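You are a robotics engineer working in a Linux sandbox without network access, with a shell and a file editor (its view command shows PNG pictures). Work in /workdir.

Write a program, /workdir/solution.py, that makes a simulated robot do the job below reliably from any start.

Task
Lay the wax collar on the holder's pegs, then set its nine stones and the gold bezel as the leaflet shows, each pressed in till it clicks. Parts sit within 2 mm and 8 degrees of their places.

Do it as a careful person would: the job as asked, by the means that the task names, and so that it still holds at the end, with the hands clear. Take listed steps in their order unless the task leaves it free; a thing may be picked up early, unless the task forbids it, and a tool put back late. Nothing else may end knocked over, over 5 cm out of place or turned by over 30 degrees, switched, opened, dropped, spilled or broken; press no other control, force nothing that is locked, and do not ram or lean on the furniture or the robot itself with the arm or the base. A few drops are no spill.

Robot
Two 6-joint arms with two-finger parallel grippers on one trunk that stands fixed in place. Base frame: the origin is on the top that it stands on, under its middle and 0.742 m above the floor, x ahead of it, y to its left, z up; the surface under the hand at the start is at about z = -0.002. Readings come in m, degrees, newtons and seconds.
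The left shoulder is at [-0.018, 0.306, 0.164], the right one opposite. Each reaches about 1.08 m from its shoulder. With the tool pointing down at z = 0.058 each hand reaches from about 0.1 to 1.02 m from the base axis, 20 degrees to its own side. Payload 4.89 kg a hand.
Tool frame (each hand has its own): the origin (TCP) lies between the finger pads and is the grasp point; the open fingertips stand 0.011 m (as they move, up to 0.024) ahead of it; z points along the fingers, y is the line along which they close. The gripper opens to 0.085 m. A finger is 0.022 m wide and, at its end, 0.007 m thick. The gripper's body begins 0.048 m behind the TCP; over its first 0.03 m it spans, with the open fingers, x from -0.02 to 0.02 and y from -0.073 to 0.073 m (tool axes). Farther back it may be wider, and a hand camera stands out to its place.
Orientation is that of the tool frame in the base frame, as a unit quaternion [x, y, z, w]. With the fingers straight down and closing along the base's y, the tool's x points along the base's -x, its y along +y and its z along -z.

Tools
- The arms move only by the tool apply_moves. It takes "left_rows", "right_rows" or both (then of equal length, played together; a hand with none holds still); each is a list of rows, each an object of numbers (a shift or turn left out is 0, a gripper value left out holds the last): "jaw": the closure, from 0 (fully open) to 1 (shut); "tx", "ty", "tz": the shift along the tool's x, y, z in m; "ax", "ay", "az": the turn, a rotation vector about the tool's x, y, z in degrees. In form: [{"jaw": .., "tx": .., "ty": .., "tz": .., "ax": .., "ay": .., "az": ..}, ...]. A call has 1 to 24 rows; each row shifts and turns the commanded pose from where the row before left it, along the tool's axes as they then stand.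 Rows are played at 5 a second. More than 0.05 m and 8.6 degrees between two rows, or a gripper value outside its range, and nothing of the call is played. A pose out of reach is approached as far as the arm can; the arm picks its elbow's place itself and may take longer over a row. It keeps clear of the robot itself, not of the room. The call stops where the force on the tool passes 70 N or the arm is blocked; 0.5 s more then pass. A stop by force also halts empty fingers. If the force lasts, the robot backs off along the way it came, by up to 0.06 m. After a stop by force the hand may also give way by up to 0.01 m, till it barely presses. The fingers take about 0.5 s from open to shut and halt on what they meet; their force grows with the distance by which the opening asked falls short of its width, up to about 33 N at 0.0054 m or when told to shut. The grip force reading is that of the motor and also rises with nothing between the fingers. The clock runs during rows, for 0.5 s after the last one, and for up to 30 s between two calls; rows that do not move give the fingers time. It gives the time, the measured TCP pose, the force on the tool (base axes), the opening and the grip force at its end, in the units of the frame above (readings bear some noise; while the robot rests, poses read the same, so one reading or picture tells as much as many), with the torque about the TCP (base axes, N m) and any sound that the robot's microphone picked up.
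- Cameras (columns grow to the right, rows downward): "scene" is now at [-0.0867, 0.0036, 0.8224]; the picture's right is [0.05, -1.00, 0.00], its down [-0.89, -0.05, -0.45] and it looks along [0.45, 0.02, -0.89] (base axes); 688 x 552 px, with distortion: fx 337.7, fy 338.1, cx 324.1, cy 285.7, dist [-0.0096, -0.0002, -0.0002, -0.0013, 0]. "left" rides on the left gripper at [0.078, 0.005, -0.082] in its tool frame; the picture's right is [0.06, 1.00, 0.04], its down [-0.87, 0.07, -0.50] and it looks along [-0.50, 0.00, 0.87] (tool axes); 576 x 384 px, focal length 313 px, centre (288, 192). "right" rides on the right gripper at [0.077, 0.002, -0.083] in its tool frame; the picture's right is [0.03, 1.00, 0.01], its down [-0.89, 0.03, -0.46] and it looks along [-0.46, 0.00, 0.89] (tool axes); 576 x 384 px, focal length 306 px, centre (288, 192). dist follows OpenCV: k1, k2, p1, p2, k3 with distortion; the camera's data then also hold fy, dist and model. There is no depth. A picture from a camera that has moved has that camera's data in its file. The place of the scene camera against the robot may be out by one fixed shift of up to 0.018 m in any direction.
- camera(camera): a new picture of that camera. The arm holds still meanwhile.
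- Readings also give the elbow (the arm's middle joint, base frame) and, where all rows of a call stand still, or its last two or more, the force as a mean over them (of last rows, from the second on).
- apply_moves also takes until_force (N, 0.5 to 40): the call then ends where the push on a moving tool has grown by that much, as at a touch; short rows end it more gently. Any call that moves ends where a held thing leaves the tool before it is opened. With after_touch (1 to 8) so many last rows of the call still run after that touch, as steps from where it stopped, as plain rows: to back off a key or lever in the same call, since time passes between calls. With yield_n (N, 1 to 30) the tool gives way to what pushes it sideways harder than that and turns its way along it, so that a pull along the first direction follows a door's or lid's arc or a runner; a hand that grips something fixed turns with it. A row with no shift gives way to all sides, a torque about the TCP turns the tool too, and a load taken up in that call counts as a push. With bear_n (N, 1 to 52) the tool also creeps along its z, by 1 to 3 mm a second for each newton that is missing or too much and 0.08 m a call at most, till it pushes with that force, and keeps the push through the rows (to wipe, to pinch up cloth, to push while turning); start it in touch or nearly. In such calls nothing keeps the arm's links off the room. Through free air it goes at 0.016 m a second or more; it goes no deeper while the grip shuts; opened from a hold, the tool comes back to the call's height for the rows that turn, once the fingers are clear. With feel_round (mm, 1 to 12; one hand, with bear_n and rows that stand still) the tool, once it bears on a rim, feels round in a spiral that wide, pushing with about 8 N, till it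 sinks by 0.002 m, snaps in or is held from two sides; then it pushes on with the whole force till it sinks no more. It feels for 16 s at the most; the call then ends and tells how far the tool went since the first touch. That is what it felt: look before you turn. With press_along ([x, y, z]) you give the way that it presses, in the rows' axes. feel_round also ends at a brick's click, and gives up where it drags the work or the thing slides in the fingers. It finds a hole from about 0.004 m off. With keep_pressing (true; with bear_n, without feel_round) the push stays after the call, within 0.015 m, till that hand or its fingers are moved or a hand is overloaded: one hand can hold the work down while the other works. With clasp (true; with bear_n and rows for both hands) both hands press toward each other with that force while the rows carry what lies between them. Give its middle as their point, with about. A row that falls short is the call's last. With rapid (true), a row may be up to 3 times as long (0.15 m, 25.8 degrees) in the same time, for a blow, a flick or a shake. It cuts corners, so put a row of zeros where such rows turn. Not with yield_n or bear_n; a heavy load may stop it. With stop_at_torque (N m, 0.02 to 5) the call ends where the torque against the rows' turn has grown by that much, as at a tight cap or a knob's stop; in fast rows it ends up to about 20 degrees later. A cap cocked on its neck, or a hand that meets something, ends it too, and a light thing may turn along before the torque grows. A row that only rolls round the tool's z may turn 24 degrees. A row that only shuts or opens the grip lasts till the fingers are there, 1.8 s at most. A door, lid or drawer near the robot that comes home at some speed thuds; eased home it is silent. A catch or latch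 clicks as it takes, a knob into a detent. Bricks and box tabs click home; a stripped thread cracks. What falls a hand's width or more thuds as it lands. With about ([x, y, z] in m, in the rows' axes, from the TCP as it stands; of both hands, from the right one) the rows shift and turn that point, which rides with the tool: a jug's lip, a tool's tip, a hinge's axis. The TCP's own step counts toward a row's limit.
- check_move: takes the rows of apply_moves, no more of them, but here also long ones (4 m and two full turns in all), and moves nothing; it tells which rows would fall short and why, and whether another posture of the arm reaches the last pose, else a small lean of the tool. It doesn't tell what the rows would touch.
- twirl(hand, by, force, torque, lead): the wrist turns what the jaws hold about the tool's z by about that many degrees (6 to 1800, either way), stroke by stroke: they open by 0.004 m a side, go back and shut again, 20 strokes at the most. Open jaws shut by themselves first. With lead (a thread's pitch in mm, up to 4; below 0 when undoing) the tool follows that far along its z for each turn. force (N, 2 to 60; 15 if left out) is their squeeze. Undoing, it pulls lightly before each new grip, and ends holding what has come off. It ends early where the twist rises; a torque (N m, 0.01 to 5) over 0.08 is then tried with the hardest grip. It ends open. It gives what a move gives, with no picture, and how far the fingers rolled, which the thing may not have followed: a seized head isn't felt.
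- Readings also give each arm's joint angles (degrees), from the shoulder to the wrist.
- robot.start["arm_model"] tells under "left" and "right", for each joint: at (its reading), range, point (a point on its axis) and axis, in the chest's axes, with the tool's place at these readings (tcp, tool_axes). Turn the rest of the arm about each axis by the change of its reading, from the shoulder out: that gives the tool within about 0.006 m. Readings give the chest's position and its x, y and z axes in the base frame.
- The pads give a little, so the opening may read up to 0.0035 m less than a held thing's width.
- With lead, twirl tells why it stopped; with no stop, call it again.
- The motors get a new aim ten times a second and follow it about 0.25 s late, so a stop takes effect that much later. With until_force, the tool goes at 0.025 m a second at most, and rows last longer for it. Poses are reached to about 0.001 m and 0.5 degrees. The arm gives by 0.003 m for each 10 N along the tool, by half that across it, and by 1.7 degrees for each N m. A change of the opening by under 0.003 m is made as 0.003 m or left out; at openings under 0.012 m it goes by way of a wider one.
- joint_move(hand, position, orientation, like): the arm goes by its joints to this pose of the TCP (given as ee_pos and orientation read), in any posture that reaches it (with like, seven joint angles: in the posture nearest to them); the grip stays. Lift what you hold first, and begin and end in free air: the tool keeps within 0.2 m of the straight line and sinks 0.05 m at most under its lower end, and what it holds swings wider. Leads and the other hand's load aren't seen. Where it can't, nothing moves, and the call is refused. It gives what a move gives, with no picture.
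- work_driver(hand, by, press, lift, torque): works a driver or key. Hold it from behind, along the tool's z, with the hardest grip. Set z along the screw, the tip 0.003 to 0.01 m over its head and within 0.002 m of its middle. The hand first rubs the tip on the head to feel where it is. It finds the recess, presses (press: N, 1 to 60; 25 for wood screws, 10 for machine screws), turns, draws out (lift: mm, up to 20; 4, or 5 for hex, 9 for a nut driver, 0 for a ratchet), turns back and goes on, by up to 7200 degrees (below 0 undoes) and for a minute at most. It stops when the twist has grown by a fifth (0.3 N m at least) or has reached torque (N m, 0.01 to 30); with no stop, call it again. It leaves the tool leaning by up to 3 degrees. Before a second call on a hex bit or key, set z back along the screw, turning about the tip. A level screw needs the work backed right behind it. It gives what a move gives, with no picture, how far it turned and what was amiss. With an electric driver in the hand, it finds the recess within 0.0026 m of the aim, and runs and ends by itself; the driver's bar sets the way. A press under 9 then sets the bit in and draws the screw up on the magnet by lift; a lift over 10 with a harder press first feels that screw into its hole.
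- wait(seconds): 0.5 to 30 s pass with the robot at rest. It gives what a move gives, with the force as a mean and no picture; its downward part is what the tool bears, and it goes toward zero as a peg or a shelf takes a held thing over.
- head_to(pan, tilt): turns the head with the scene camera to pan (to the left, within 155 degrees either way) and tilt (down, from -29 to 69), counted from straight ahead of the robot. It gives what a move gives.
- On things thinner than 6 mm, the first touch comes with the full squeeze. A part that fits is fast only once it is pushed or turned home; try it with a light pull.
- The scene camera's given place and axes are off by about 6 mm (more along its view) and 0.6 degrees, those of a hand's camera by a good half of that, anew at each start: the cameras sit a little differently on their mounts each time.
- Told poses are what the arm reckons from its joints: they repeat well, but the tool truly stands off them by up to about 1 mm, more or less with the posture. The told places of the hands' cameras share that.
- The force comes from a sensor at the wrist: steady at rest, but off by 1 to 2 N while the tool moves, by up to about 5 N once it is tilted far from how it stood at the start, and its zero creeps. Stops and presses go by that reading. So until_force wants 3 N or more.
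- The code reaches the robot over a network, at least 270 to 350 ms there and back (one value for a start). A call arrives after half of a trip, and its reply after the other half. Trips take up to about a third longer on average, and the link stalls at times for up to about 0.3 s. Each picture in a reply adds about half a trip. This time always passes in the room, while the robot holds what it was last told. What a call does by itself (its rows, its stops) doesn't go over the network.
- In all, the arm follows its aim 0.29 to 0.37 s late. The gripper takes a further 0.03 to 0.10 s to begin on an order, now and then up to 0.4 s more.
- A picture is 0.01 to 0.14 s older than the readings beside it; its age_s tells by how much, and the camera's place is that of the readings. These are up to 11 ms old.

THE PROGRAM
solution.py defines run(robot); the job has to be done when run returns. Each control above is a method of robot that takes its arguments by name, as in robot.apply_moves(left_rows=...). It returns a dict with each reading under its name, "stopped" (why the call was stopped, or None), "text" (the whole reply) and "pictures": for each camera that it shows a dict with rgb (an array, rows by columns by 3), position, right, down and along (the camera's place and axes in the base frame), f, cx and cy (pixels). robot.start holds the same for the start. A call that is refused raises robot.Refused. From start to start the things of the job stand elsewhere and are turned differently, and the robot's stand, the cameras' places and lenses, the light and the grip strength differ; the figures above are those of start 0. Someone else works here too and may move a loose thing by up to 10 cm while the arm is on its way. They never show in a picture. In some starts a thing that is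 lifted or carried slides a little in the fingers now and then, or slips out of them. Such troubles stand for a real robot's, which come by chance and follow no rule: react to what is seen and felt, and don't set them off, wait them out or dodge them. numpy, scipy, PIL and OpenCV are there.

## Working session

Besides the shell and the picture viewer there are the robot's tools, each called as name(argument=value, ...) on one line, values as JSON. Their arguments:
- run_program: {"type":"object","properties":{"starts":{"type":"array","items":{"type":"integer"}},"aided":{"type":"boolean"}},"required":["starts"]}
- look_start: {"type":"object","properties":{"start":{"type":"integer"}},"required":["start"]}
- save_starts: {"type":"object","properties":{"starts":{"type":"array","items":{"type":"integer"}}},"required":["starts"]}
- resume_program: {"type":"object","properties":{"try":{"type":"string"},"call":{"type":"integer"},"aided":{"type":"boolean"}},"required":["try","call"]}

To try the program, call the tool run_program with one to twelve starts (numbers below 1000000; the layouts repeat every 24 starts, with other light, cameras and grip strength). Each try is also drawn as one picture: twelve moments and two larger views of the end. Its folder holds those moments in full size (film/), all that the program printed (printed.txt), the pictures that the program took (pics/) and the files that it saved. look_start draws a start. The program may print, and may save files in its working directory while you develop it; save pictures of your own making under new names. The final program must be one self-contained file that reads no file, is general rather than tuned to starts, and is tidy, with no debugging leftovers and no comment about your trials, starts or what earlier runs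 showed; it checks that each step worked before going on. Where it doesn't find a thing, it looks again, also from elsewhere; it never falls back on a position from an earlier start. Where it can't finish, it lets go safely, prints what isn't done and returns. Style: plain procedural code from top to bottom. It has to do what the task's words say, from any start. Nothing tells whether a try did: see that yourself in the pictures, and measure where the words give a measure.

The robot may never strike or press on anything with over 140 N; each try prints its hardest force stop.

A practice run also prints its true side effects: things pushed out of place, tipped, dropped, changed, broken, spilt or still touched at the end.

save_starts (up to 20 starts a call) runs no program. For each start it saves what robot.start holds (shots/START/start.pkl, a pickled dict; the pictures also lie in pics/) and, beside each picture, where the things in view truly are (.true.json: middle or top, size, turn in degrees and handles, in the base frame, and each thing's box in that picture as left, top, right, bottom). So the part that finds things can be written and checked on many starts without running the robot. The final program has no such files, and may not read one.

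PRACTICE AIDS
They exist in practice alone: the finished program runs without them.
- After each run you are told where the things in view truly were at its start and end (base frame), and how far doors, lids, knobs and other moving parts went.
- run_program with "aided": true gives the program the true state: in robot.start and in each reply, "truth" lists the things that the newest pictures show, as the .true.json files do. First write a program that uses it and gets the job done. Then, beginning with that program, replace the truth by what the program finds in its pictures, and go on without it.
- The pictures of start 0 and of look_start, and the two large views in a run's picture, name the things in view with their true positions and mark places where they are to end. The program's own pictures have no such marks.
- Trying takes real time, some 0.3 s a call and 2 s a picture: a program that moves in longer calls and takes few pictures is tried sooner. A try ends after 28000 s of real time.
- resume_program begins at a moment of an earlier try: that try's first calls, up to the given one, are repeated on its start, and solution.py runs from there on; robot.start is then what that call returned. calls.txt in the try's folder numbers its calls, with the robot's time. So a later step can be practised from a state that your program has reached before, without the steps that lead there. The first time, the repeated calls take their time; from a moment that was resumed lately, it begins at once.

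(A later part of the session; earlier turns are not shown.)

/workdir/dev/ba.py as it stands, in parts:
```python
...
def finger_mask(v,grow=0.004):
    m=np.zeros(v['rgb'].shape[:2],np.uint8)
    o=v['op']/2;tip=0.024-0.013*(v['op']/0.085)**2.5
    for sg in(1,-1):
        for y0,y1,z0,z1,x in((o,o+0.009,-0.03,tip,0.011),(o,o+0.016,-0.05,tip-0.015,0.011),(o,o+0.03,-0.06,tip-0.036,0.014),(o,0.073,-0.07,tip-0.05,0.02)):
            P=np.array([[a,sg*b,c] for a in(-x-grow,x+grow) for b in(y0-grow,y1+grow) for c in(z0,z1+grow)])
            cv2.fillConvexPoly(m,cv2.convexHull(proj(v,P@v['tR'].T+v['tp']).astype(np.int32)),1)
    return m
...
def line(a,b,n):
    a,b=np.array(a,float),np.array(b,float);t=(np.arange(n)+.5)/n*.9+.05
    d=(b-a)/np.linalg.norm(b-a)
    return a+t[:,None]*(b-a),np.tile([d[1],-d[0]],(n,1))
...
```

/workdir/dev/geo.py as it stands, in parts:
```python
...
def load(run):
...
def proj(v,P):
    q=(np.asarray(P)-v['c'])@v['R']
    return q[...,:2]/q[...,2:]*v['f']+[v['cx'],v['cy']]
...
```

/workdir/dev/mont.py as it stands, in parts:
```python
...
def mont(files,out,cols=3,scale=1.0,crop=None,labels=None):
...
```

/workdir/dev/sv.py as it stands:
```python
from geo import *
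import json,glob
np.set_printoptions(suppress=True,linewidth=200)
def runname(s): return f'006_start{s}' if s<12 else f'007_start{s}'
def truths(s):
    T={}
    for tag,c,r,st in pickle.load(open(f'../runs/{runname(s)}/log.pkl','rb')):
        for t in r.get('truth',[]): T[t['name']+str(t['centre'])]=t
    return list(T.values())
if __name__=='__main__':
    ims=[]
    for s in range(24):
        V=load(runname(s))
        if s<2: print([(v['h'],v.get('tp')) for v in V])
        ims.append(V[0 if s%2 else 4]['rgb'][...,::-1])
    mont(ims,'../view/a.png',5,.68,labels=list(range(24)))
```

View /workdir/view/a.png

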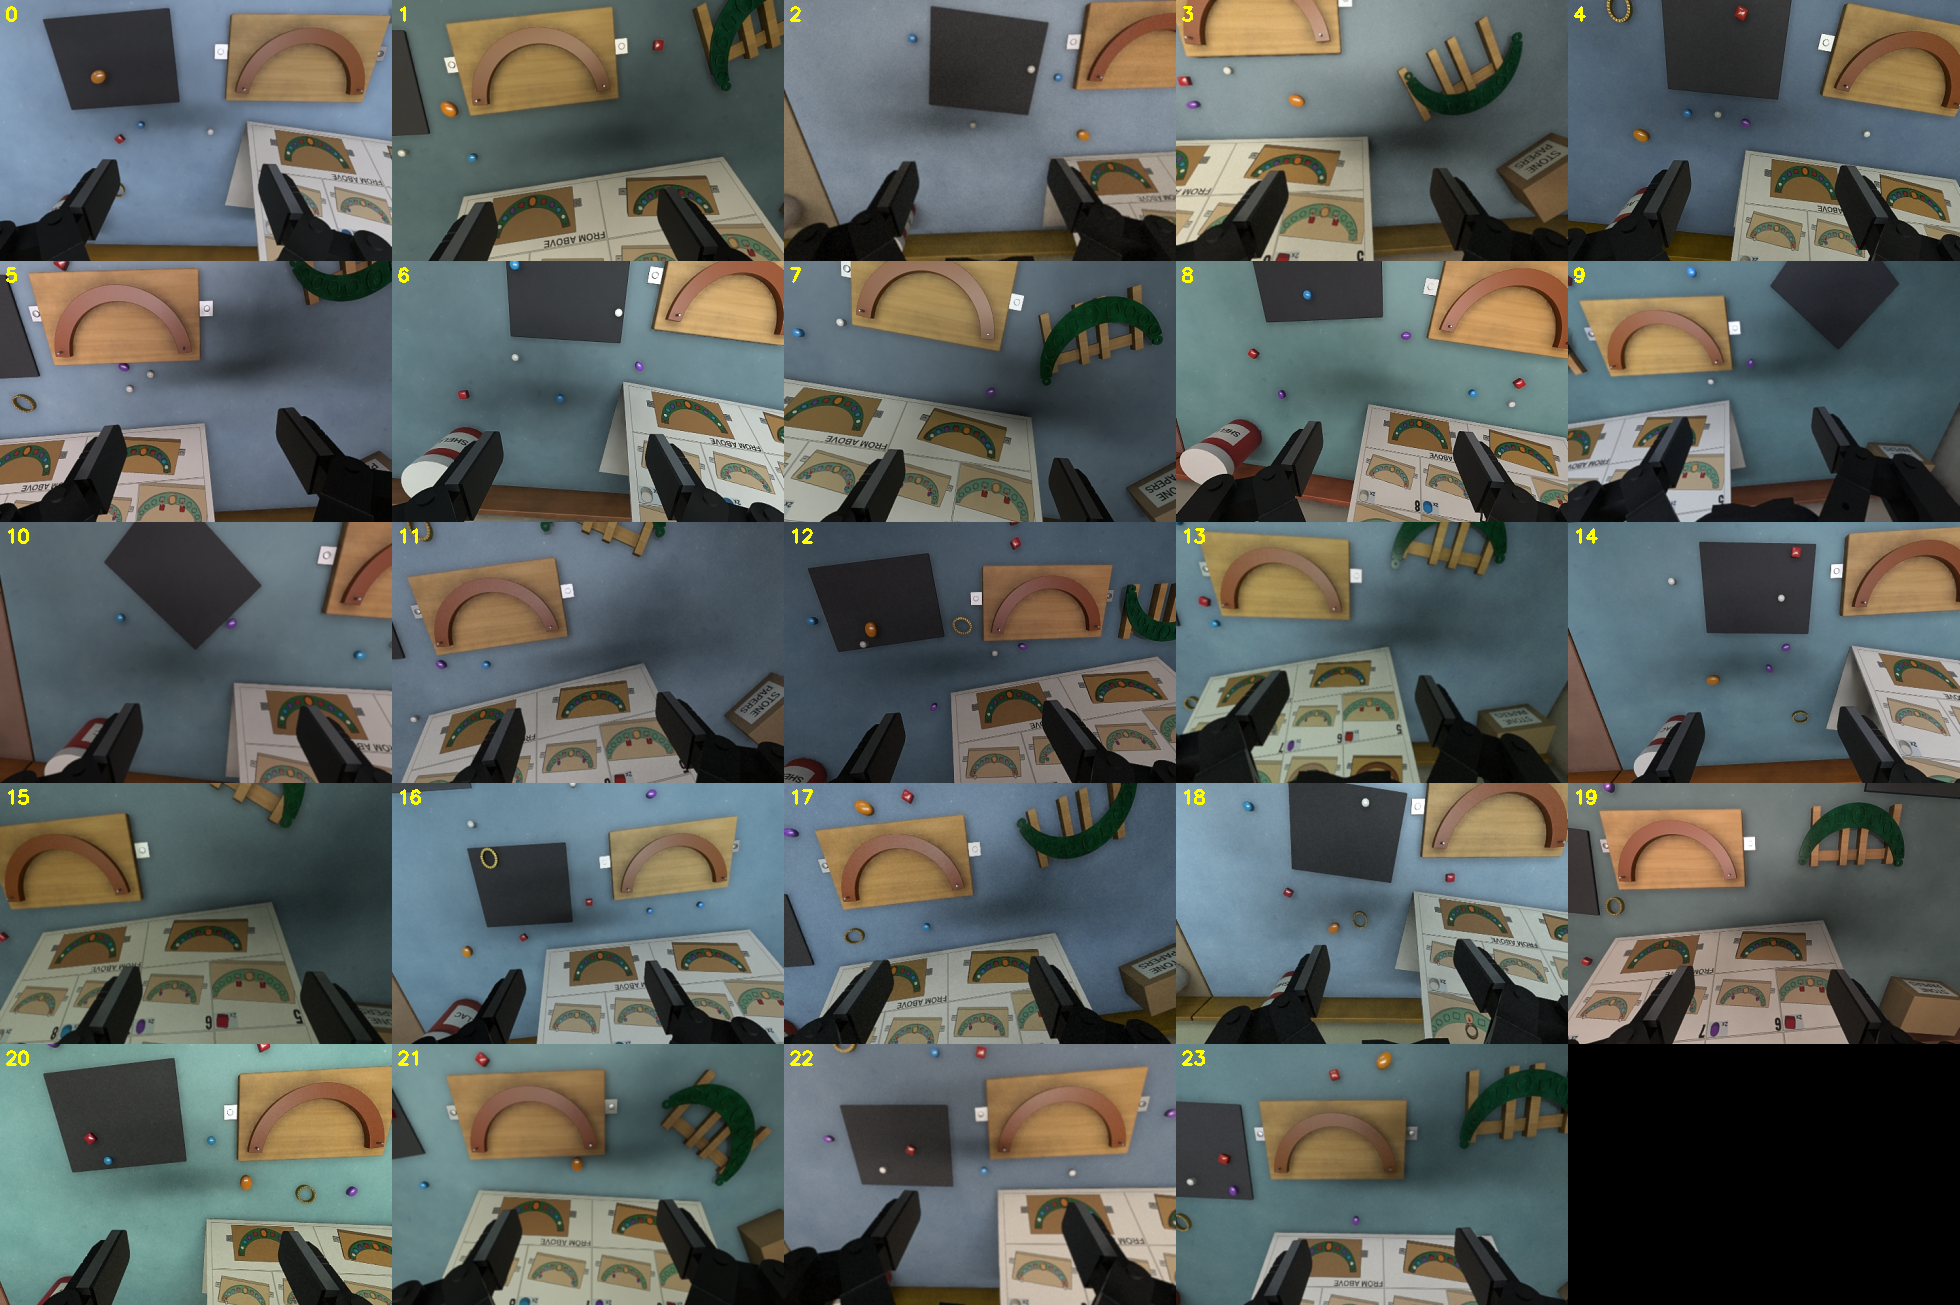

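```bash
cd /workdir/dev && cat > t6.py <<'EOF'
from sv import *
from ba import finger_mask
def chroma(c): c=np.log(np.asarray(c,np.float32)+6);return np.stack([c[...,0]-c[...,1],c[...,2]-c[...,1],c.mean(-1)],-1)
def table(vs):
    px=np.vstack([chroma(cv2.blur(v['rgb'],(5,5)))[::4,::4][finger_mask(v)[::4,::4]==0] for v in vs])
    H,xe,ye=np.histogram2d(px[:,0],px[:,1],100,[[-1,1],[-1,1]]);H=cv2.GaussianBlur(H,(0,0),1.5);i,j=np.unravel_index(H.argmax(),H.shape)
    m=np.hypot(px[:,0]-xe[i]-.01,px[:,1]-ye[j]-.01)<.06
    return np.median(px[m],0)
P={};cols={'large':(0,140,255),'square':(0,0,255),'small oval':(200,0,160),'round':(255,100,0),'small round':(255,255,255),'stone sorting':(90,90,90),'wax':(0,200,0),'leaflet':(160,255,255),'table':(255,255,0)}
im=np.zeros((800,1400,3),np.uint8)
for s in range(24):
    V=load(runname(s))[:8];T=truths(s)
    for h in(0,4):
        t0=table(V[h:h+4]);P.setdefault('table',[]).append(t0)
        for v in V[h:h+4]:
            C=chroma(cv2.medianBlur(v['rgb'],5));m=finger_mask(v)
            for t in T:
                k=[k for k in cols if t['name'].startswith(k)]
                if not k: continue
                p=np.array(t['centre']);a=np.radians(t['yaw']);Y=np.array([-np.sin(a),np.cos(a),0])
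                if k[0]=='wax': p=p-.032*Y
                if k[0]=='leaflet': p=p-.46*t['size'][1]*Y-[0,0,.46*t['size'][2]]+.01*np.array([np.cos(a),np.sin(a),0])
                u=proj(v,p).astype(int)
                if (p-v['c'])@v['R'][:,2]>0 and 10<u[0]<566 and 10<u[1]<300 and not m[u[1],u[0]]:
                    P.setdefault(k[0],[]).append(C[u[1],u[0]]-t0)
for k,p in P.items():
    p=np.array(p);print(k,len(p),np.median(p,0).round(2),np.percentile(p,[8,92],axis=0).round(2).T.tolist())
    for q in p: cv2.circle(im,(int(600+q[0]*350),int(330-q[1]*250)),2,cols[k],-1)
cv2.line(im,(600,0),(600,800),(80,80,80));cv2.line(im,(0,330),(1400,330),(80,80,80))
cv2.imwrite('../view/a.png',cv2.resize(im,None,fx=.7,fy=.7,interpolation=cv2.INTER_AREA))
V=load(runname(20))
mont([v['rgb'][...,::-1] for v in V[:8]],'../view/b.png',4,.8)
EOF
python t6.py
```

```text
table 48 [-0.18  0.06  4.7 ] [[-0.28, -0.08], [-0.03, 0.14], [4.43, 4.94]]
small round 135 [ 0.16 -0.1   0.36] [[0.03, 0.27], [-0.16, -0.01], [-0.29, 0.72]]
leaflet 50 [ 0.18 -0.13  0.4 ] [[0.14, 0.25], [-0.18, -0.05], [0.21, 0.6]]
wax 61 [-0.91 -0.52 -1.09] [[-1.22, -0.06], [-0.71, -0.23], [-1.47, -0.18]]
small oval 139 [ 0.53  0.56 -0.08] [[0.33, 0.73], [0.32, 0.78], [-0.57, 0.21]]
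large 62 [ 0.57 -0.82 -0.01] [[0.46, 0.74], [-1.23, -0.36], [-0.38, 0.51]]
square 149 [ 1.01 -0.02 -0.28] [[0.63, 1.41], [-0.19, 0.1], [-0.76, 0.21]]
round 128 [-0.45  0.21 -0.06] [[-0.61, -0.21], [0.12, 0.32], [-0.4, 0.27]]
stone sorting 76 [ 0.18 -0.06 -0.67] [[0.12, 0.26], [-0.11, 0.04], [-0.94, -0.44]]
```

View /workdir/view/a.png

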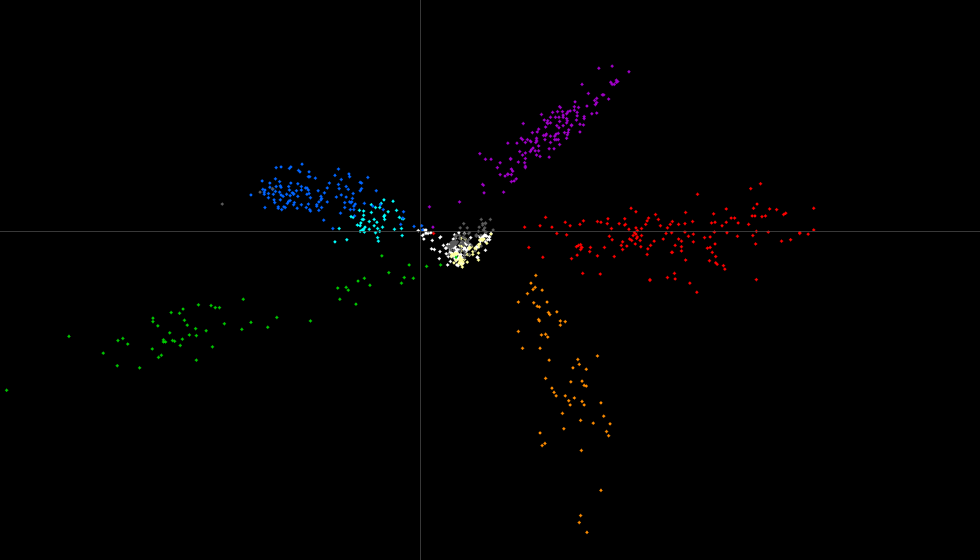

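View /workdir/view/b.png

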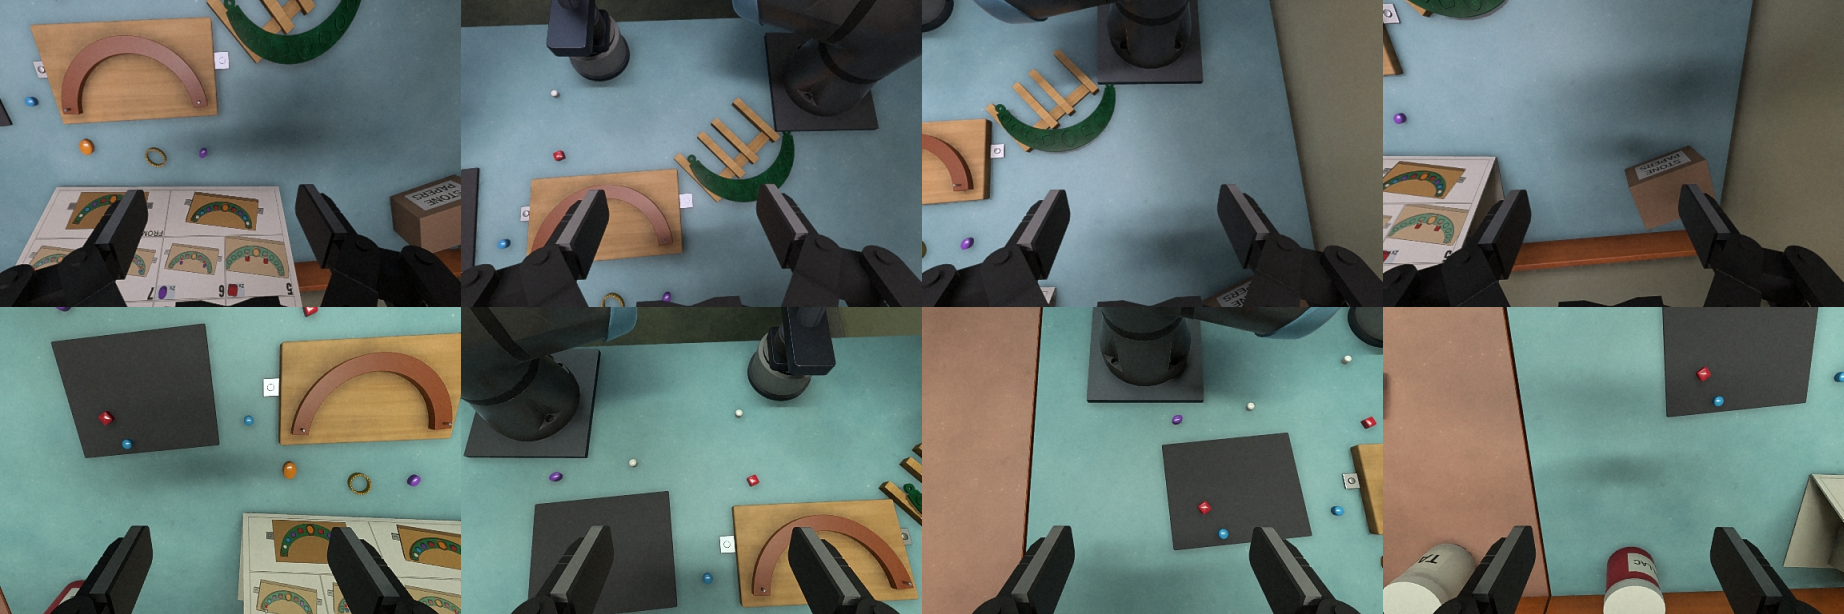

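```bash
cd /workdir/dev && ls ../runs/006_start1/film && cat > t7.py <<'EOF'
from sv import *
for s in range(32):
    st=pickle.load(open(f'../shots/{s}/start.pkl','rb'));p=st['pictures']
    o=[]
    for h in('left','right'):
        R=Rot.from_quat(st[h+'_orientation']).as_matrix();o+=[(R.T@(np.array(p[h]['position'])-st[h+'_ee_pos'])*1e3).round(0),round(np.degrees(np.arcsin((R.T@p[h]['along'])[0]))),round(p[h]['f']),p[h]['rgb'].shape[:2]]
    print(s,np.round(p['scene']['position'],2),'head pan, tilt' in st,*o)
ims=[cv2.imread(sorted(glob.glob(f'../runs/{runname(s)}/film/*'))[5]) for s in range(12)]
print(ims[0].shape)
mont(ims,'../view/a.png',4,480/ims[0].shape[1],labels=range(12))
EOF
python t7.py
```

```text
00_0s.png
01_5s.png
02_5s.png
03_12s.png
04_17s.png
05_17s.png
06_23s.png
07_23s.png
08_28s.png
09_29s.png
10_29s.png
11_30s.png
0 [-0.09  0.    0.82] True [ 78.   5. -83.] -30 313 (384, 576) [ 78.   2. -82.] -27 306 (384, 576)
1 [-0.33 -1.36  0.82] False [ 81.   2. -83.] -21 315 (384, 576) [ 83.   0. -80.] -23 287 (384, 576)
2 [0.06 0.1  1.06] False [ 85.  -1. -84.] -28 314 (384, 576) [ 79.  -5. -82.] -27 282 (384, 576)
3 [-0.11 -0.02  1.09] False [ 79.   3. -87.] -23 293 (384, 576) [ 87.   4. -86.] -22 274 (384, 576)
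4 [0.03 0.19 1.14] False [ 85.   5. -85.] -29 269 (384, 576) [ 80.  -3. -85.] -28 315 (384, 576)
5 [ 0.03 -0.69  0.72] False [ 80.   2. -87.] -28 316 (384, 576) [ 78.  -0. -82.] -28 269 (384, 576)
6 [-0.09  0.    0.82] True [ 78.   2. -83.] -23 304 (384, 576) [ 80.  -1. -85.] -24 290 (384, 576)
7 [-0.03 -0.16  1.03] False [ 86.  -2. -87.] -23 296 (384, 576) [ 80.   0. -82.] -27 262 (384, 576)
8 [0.03 0.09 1.03] False [ 75.  -0. -81.] -23 255 (384, 576) [ 81.  -3. -80.] -26 281 (384, 576)
9 [ 0.12 -0.85  0.64] False [ 78.   1. -84.] -30 259 (384, 576) [ 81.   5. -79.] -21 317 (384, 576)
10 [-0.07 -0.07  1.06] False [ 75.   3. -83.] -24 303 (384, 576) [ 77.  -3. -79.] -22 315 (384, 576)
11 [-0.12 -0.04  1.43] False [ 80.  -6. -83.] -22 279 (384, 576) [ 85.   1. -83.] -22 260 (384, 576)
12 [ 0.05 -0.86  0.48] False [ 76.  -6. -81.] -23 302 (384, 576) [ 78.  -2. -81.] -21 268 (384, 576)
13 [-0.13 -0.12  1.42] False [ 79.   5. -85.] -28 254 (384, 576) [ 82.   1. -79.] -22 297 (384, 576)
14 [-0.1   0.06  1.04] False [ 83.   1. -86.] -28 268 (384, 576) [ 82.  -4. -81.] -23 260 (384, 576)
15 [ 0.09 -1.06  0.51] False [ 84.  -5. -82.] -25 310 (384, 576) [ 78.  -2. -85.] -29 309 (384, 576)
16 [-0.09 -0.    0.82] True [ 83.  -2. -82.] -27 278 (384, 576) [ 84.   4. -81.] -23 257 (384, 576)
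17 [-0.06 -0.02  1.1 ] False [ 77.   5. -85.] -24 267 (384, 576) [ 75.   4. -80.] -25 312 (384, 576)
18 [-0.54 -0.58  1.03] False [ 75.  -2. -81.] -24 257 (384, 576) [ 78.  -6. -81.] -28 266 (384, 576)
19 [-0.06 -0.01  1.04] False [ 77.  -5. -81.] -21 254 (384, 576) [ 82.  -3. -84.] -29 309 (384, 576)
20 [-0.02 -0.66  0.65] False [ 79.  -4. -85.] -26 269 (384, 576) [ 79.  -4. -81.] -22 299 (384, 576)
21 [-0.12 -0.05  1.06] False [ 80.   0. -81.] -29 285 (384, 576) [ 79.  -3. -84.] -21 258 (384, 576)
22 [-0.   -0.79  0.7 ] False [ 86.   4. -86.] -27 303 (384, 576) [ 78.   1. -84.] -30 292 (384, 576)
23 [0.05 0.12 1.1 ] False [ 85.   2. -85.] -22 309 (384, 576) [ 78.   3. -84.] -22 253 (384, 576)
24 [-0.09  0.01  0.82] True [ 81.   0. -84.] -29 266 (384, 576) [ 80.  -1. -79.] -21 294 (384, 576)
25 [ 0.01 -0.14  1.07] False [ 81.  -2. -84.] -22 318 (384, 576) [ 86.  -2. -84.] -24 271 (384, 576)
26 [ 0.07 -0.06  1.03] False [ 84.   4. -86.] -21 264 (384, 576) [ 80.   6. -81.] -29 296 (384, 576)
27 [-0.02 -0.12  1.04] False [ 80.   3. -87.] -23 295 (384, 576) [ 83.  -5. -79.] -28 271 (384, 576)
28 [ 0.04 -0.19  1.05] False [ 84.  -2. -84.] -22 271 (384, 576) [ 84.  -6. -82.] -30 298 (384, 576)
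29 [-0.03 -0.76  0.53] False [ 84.   3. -86.] -24 286 (384, 576) [ 79.   4. -83.] -28 258 (384, 576)
30 [-0.03  0.05  1.08] False [ 78.  -5. -84.] -29 261 (384, 576) [ 83.  -6. -79.] -25 268 (384, 576)
31 [0.   0.03 1.04] False [ 80.   3. -85.] -22 261 (384, 576) [ 86.  -5. -84.] -21 262 (384, 576)
(400, 640, 3)
```

View /workdir/view/a.png

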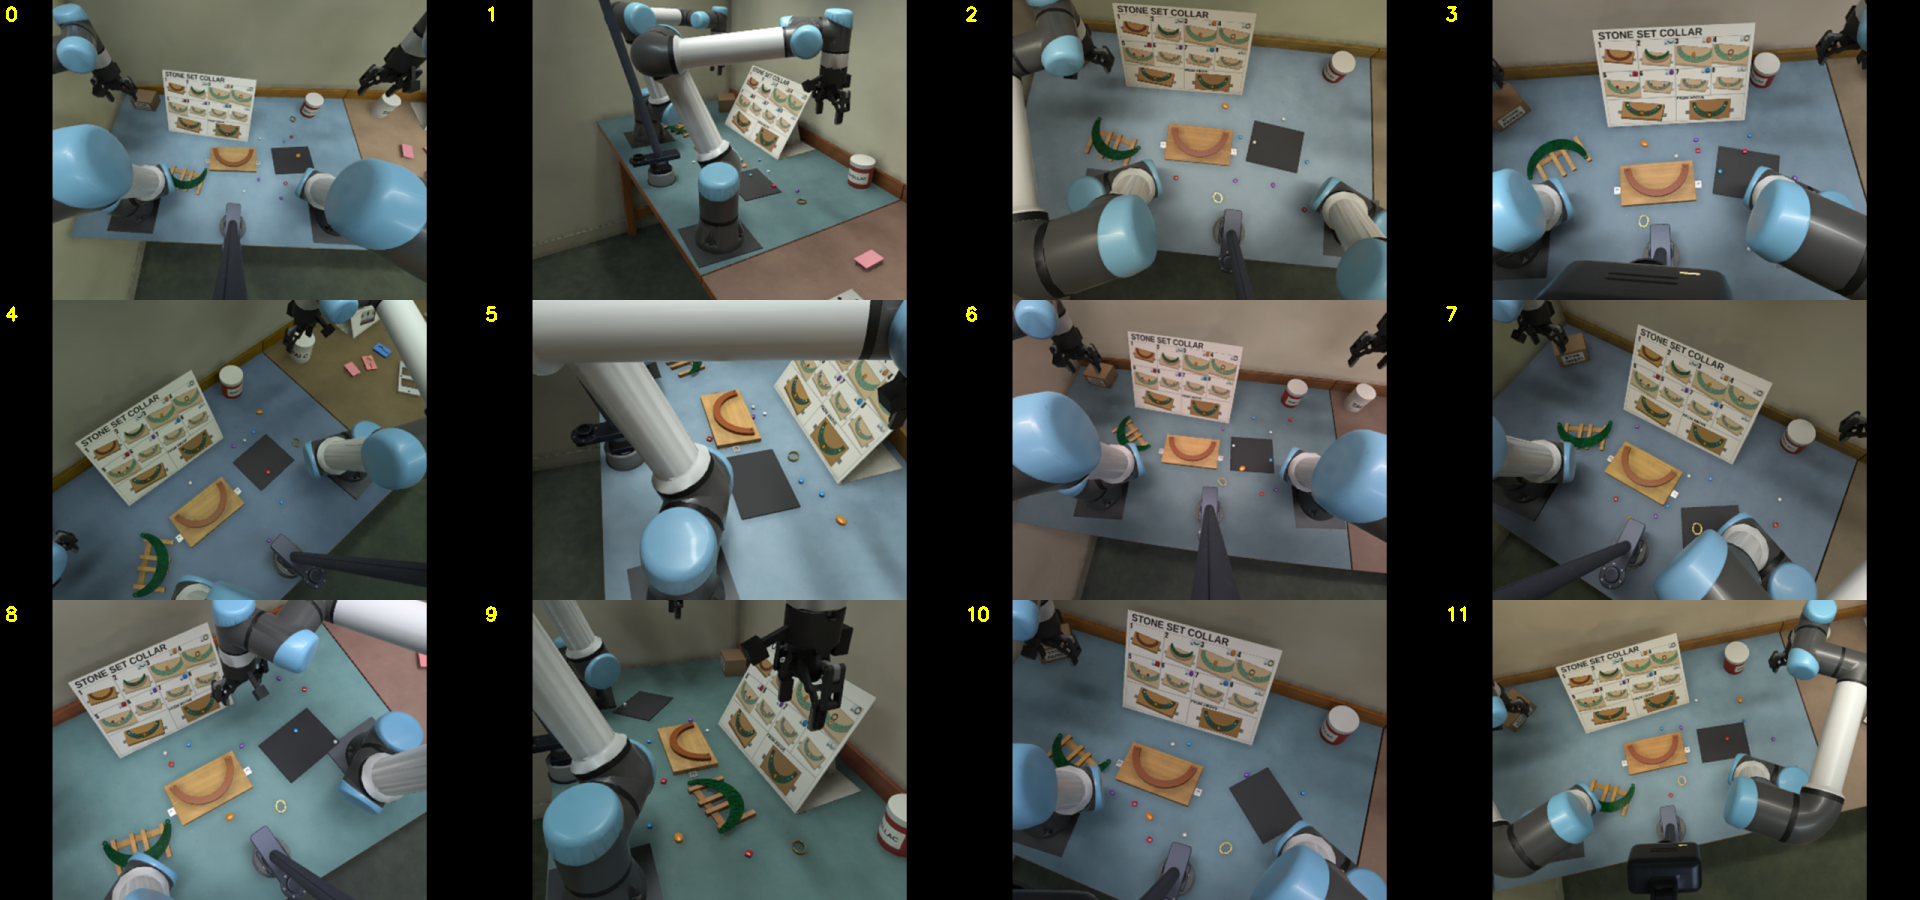

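```bash
cd /workdir/dev && sed -n 1,40p ba6.py | cut -c1-260; cat > t8.py <<'EOF'
from sv import *
from ba import finger_mask
import warnings;warnings.simplefilter('ignore')
ims=[]
X,Y=np.meshgrid(np.arange(850,-150,-3.),np.arange(800,-750,-3.),indexing='ij')
for s in(0,1,5,9,10,13,15,19,22):
    V=load(runname(s))[:8];T=truths(s);z=min([t['foot_top_z'][0] for t in T]+[0]) if T else -.005
    st=[]
    for v in V:
        P=np.dstack([X/1e3,Y/1e3,0*X+z]);uv=proj(v,P).astype(np.float32)-.5;uv[(P-v['c'])@v['R'][:,2]<0]=-9
        im=v['rgb'][...,::-1].astype(np.float32);im[finger_mask(v)>0]=np.nan
        st.append(cv2.remap(im,uv[...,0],uv[...,1],cv2.INTER_LINEAR,borderValue=(np.nan,)*3))
    im=np.clip(np.nan_to_num(np.nanmedian(st,0))*1.3,0,255).astype(np.uint8)
    for x in range(-100,900,100):
        for y in range(-700,800,100): cv2.circle(im,(int((800-y)/3),int((850-x)/3)),2 if x==0 or y==0 else 1,(0,0,255),-1)
    ims.append(im)
mont(ims,'../view/a.png',3,1.15)
EOF
python t8.py
```

```text
from ba5 import *
def stone(kind,sh):
    a,b,hw,hd,ch=sh
    if kind=='square': ring=np.array([[sx*p,sy*q] for sx in(1,-1) for sy in(1,-1) for p,q in((a,a-ch),(a-ch,a))])
    else:
        t=np.arange(40)*np.pi/20;ring=np.c_[a*np.cos(t),(a if kind=='white' else b)*np.sin(t)]
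    L=[(1,0),(1,hw)]+([(np.cos(t),hw+hd*np.sin(t)) for t in(.4,.8,1.2)] if kind!='bezel' else [])
    return np.vstack([np.c_[ring*k,np.full(len(ring),z)] for k,z in L])
def hull(u,N=48):
    i=cv2.convexHull(u.astype(np.float32),returnPoints=False)[:,0];j=np.roll(i,-1)
    d=u[j]-u[i];L=np.linalg.norm(d,axis=1);cs=np.r_[0,np.cumsum(L)];s=(np.arange(N)+.5)/N*cs[-1]
    k=np.searchsorted(cs,s)-1;t=(s-cs[k])/L[k]
    return i[k],j[k],t[:,None],np.c_[d[k,1],-d[k,0]]/L[k,None]
T=dict(large=([338,-301,4,32],[9,12.3,9,2.5,0]),square=([449,-284,-2,-54],[7,7,8.5,2,1.5]),white=([429,-120,-2,0],[5.5,5.5,8.5,2,0]),oval=([209,-110,-2,107],[6,8.2,8.5,2,0]),bezel=([564,-302,-2,96],[14,17.5,7,0,0]))
for kind,(p0,s0) in T.items():
 for lam in(.1,.3):
  for run in o:
    if kind=='large' and '24' in run: continue
    V=[fixview(v,o[run][18:24]) for v in load(run) if v['tag']==kind]
    x=np.r_[s0,p0].astype(float);x0=x.copy()
    for v in V: v['mask']=finger_mask(v)
    x=np.r_[x,np.zeros(3*len(V))]
    for it,reach in enumerate((6,4,3,2,2,2)):
        M=[]
        for q,v in enumerate(V):
            p=x[5:9]+np.r_[x[9+3*q:12+3*q],0]
            P=stone(kind,x[:5]);f,F=metric(v,world(P*([.9,.9,1] if kind=='bezel' else [.6,.6,1]),p),lam)
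            u=proj(v,world(P,p));i,j,t,n=hull(u);u=u[i]*(1-t)+u[j]*t
            d,g=search(f,u,n,reach);M.append((g>1,i,j,t,u+d[:,None]*n,n))
        def res(x):
            P=stone(kind,x[:5]);r=[]
            for q,(v,(ok,i,j,t,e,n)) in enumerate(zip(V,M)):
                r.append(((proj(v,world(P[i]*(1-t)+P[j]*t,x[5:9]+np.r_[x[9+3*q:12+3*q],0]))-e)*n).sum(1)[ok])
            return np.concatenate(r+[(x[:5]-x0[:5])*(10 if it<2 else .1),[(x[8]-x0[8])*.01],x[9:]*4])
        x=least_squares(res,x,loss='soft_l1',f_scale=.3,max_nfev=12).x
    print(kind,lam,run[4:],x[:9].round(2),np.median(abs(res(x))).round(3),F.round(2))
```

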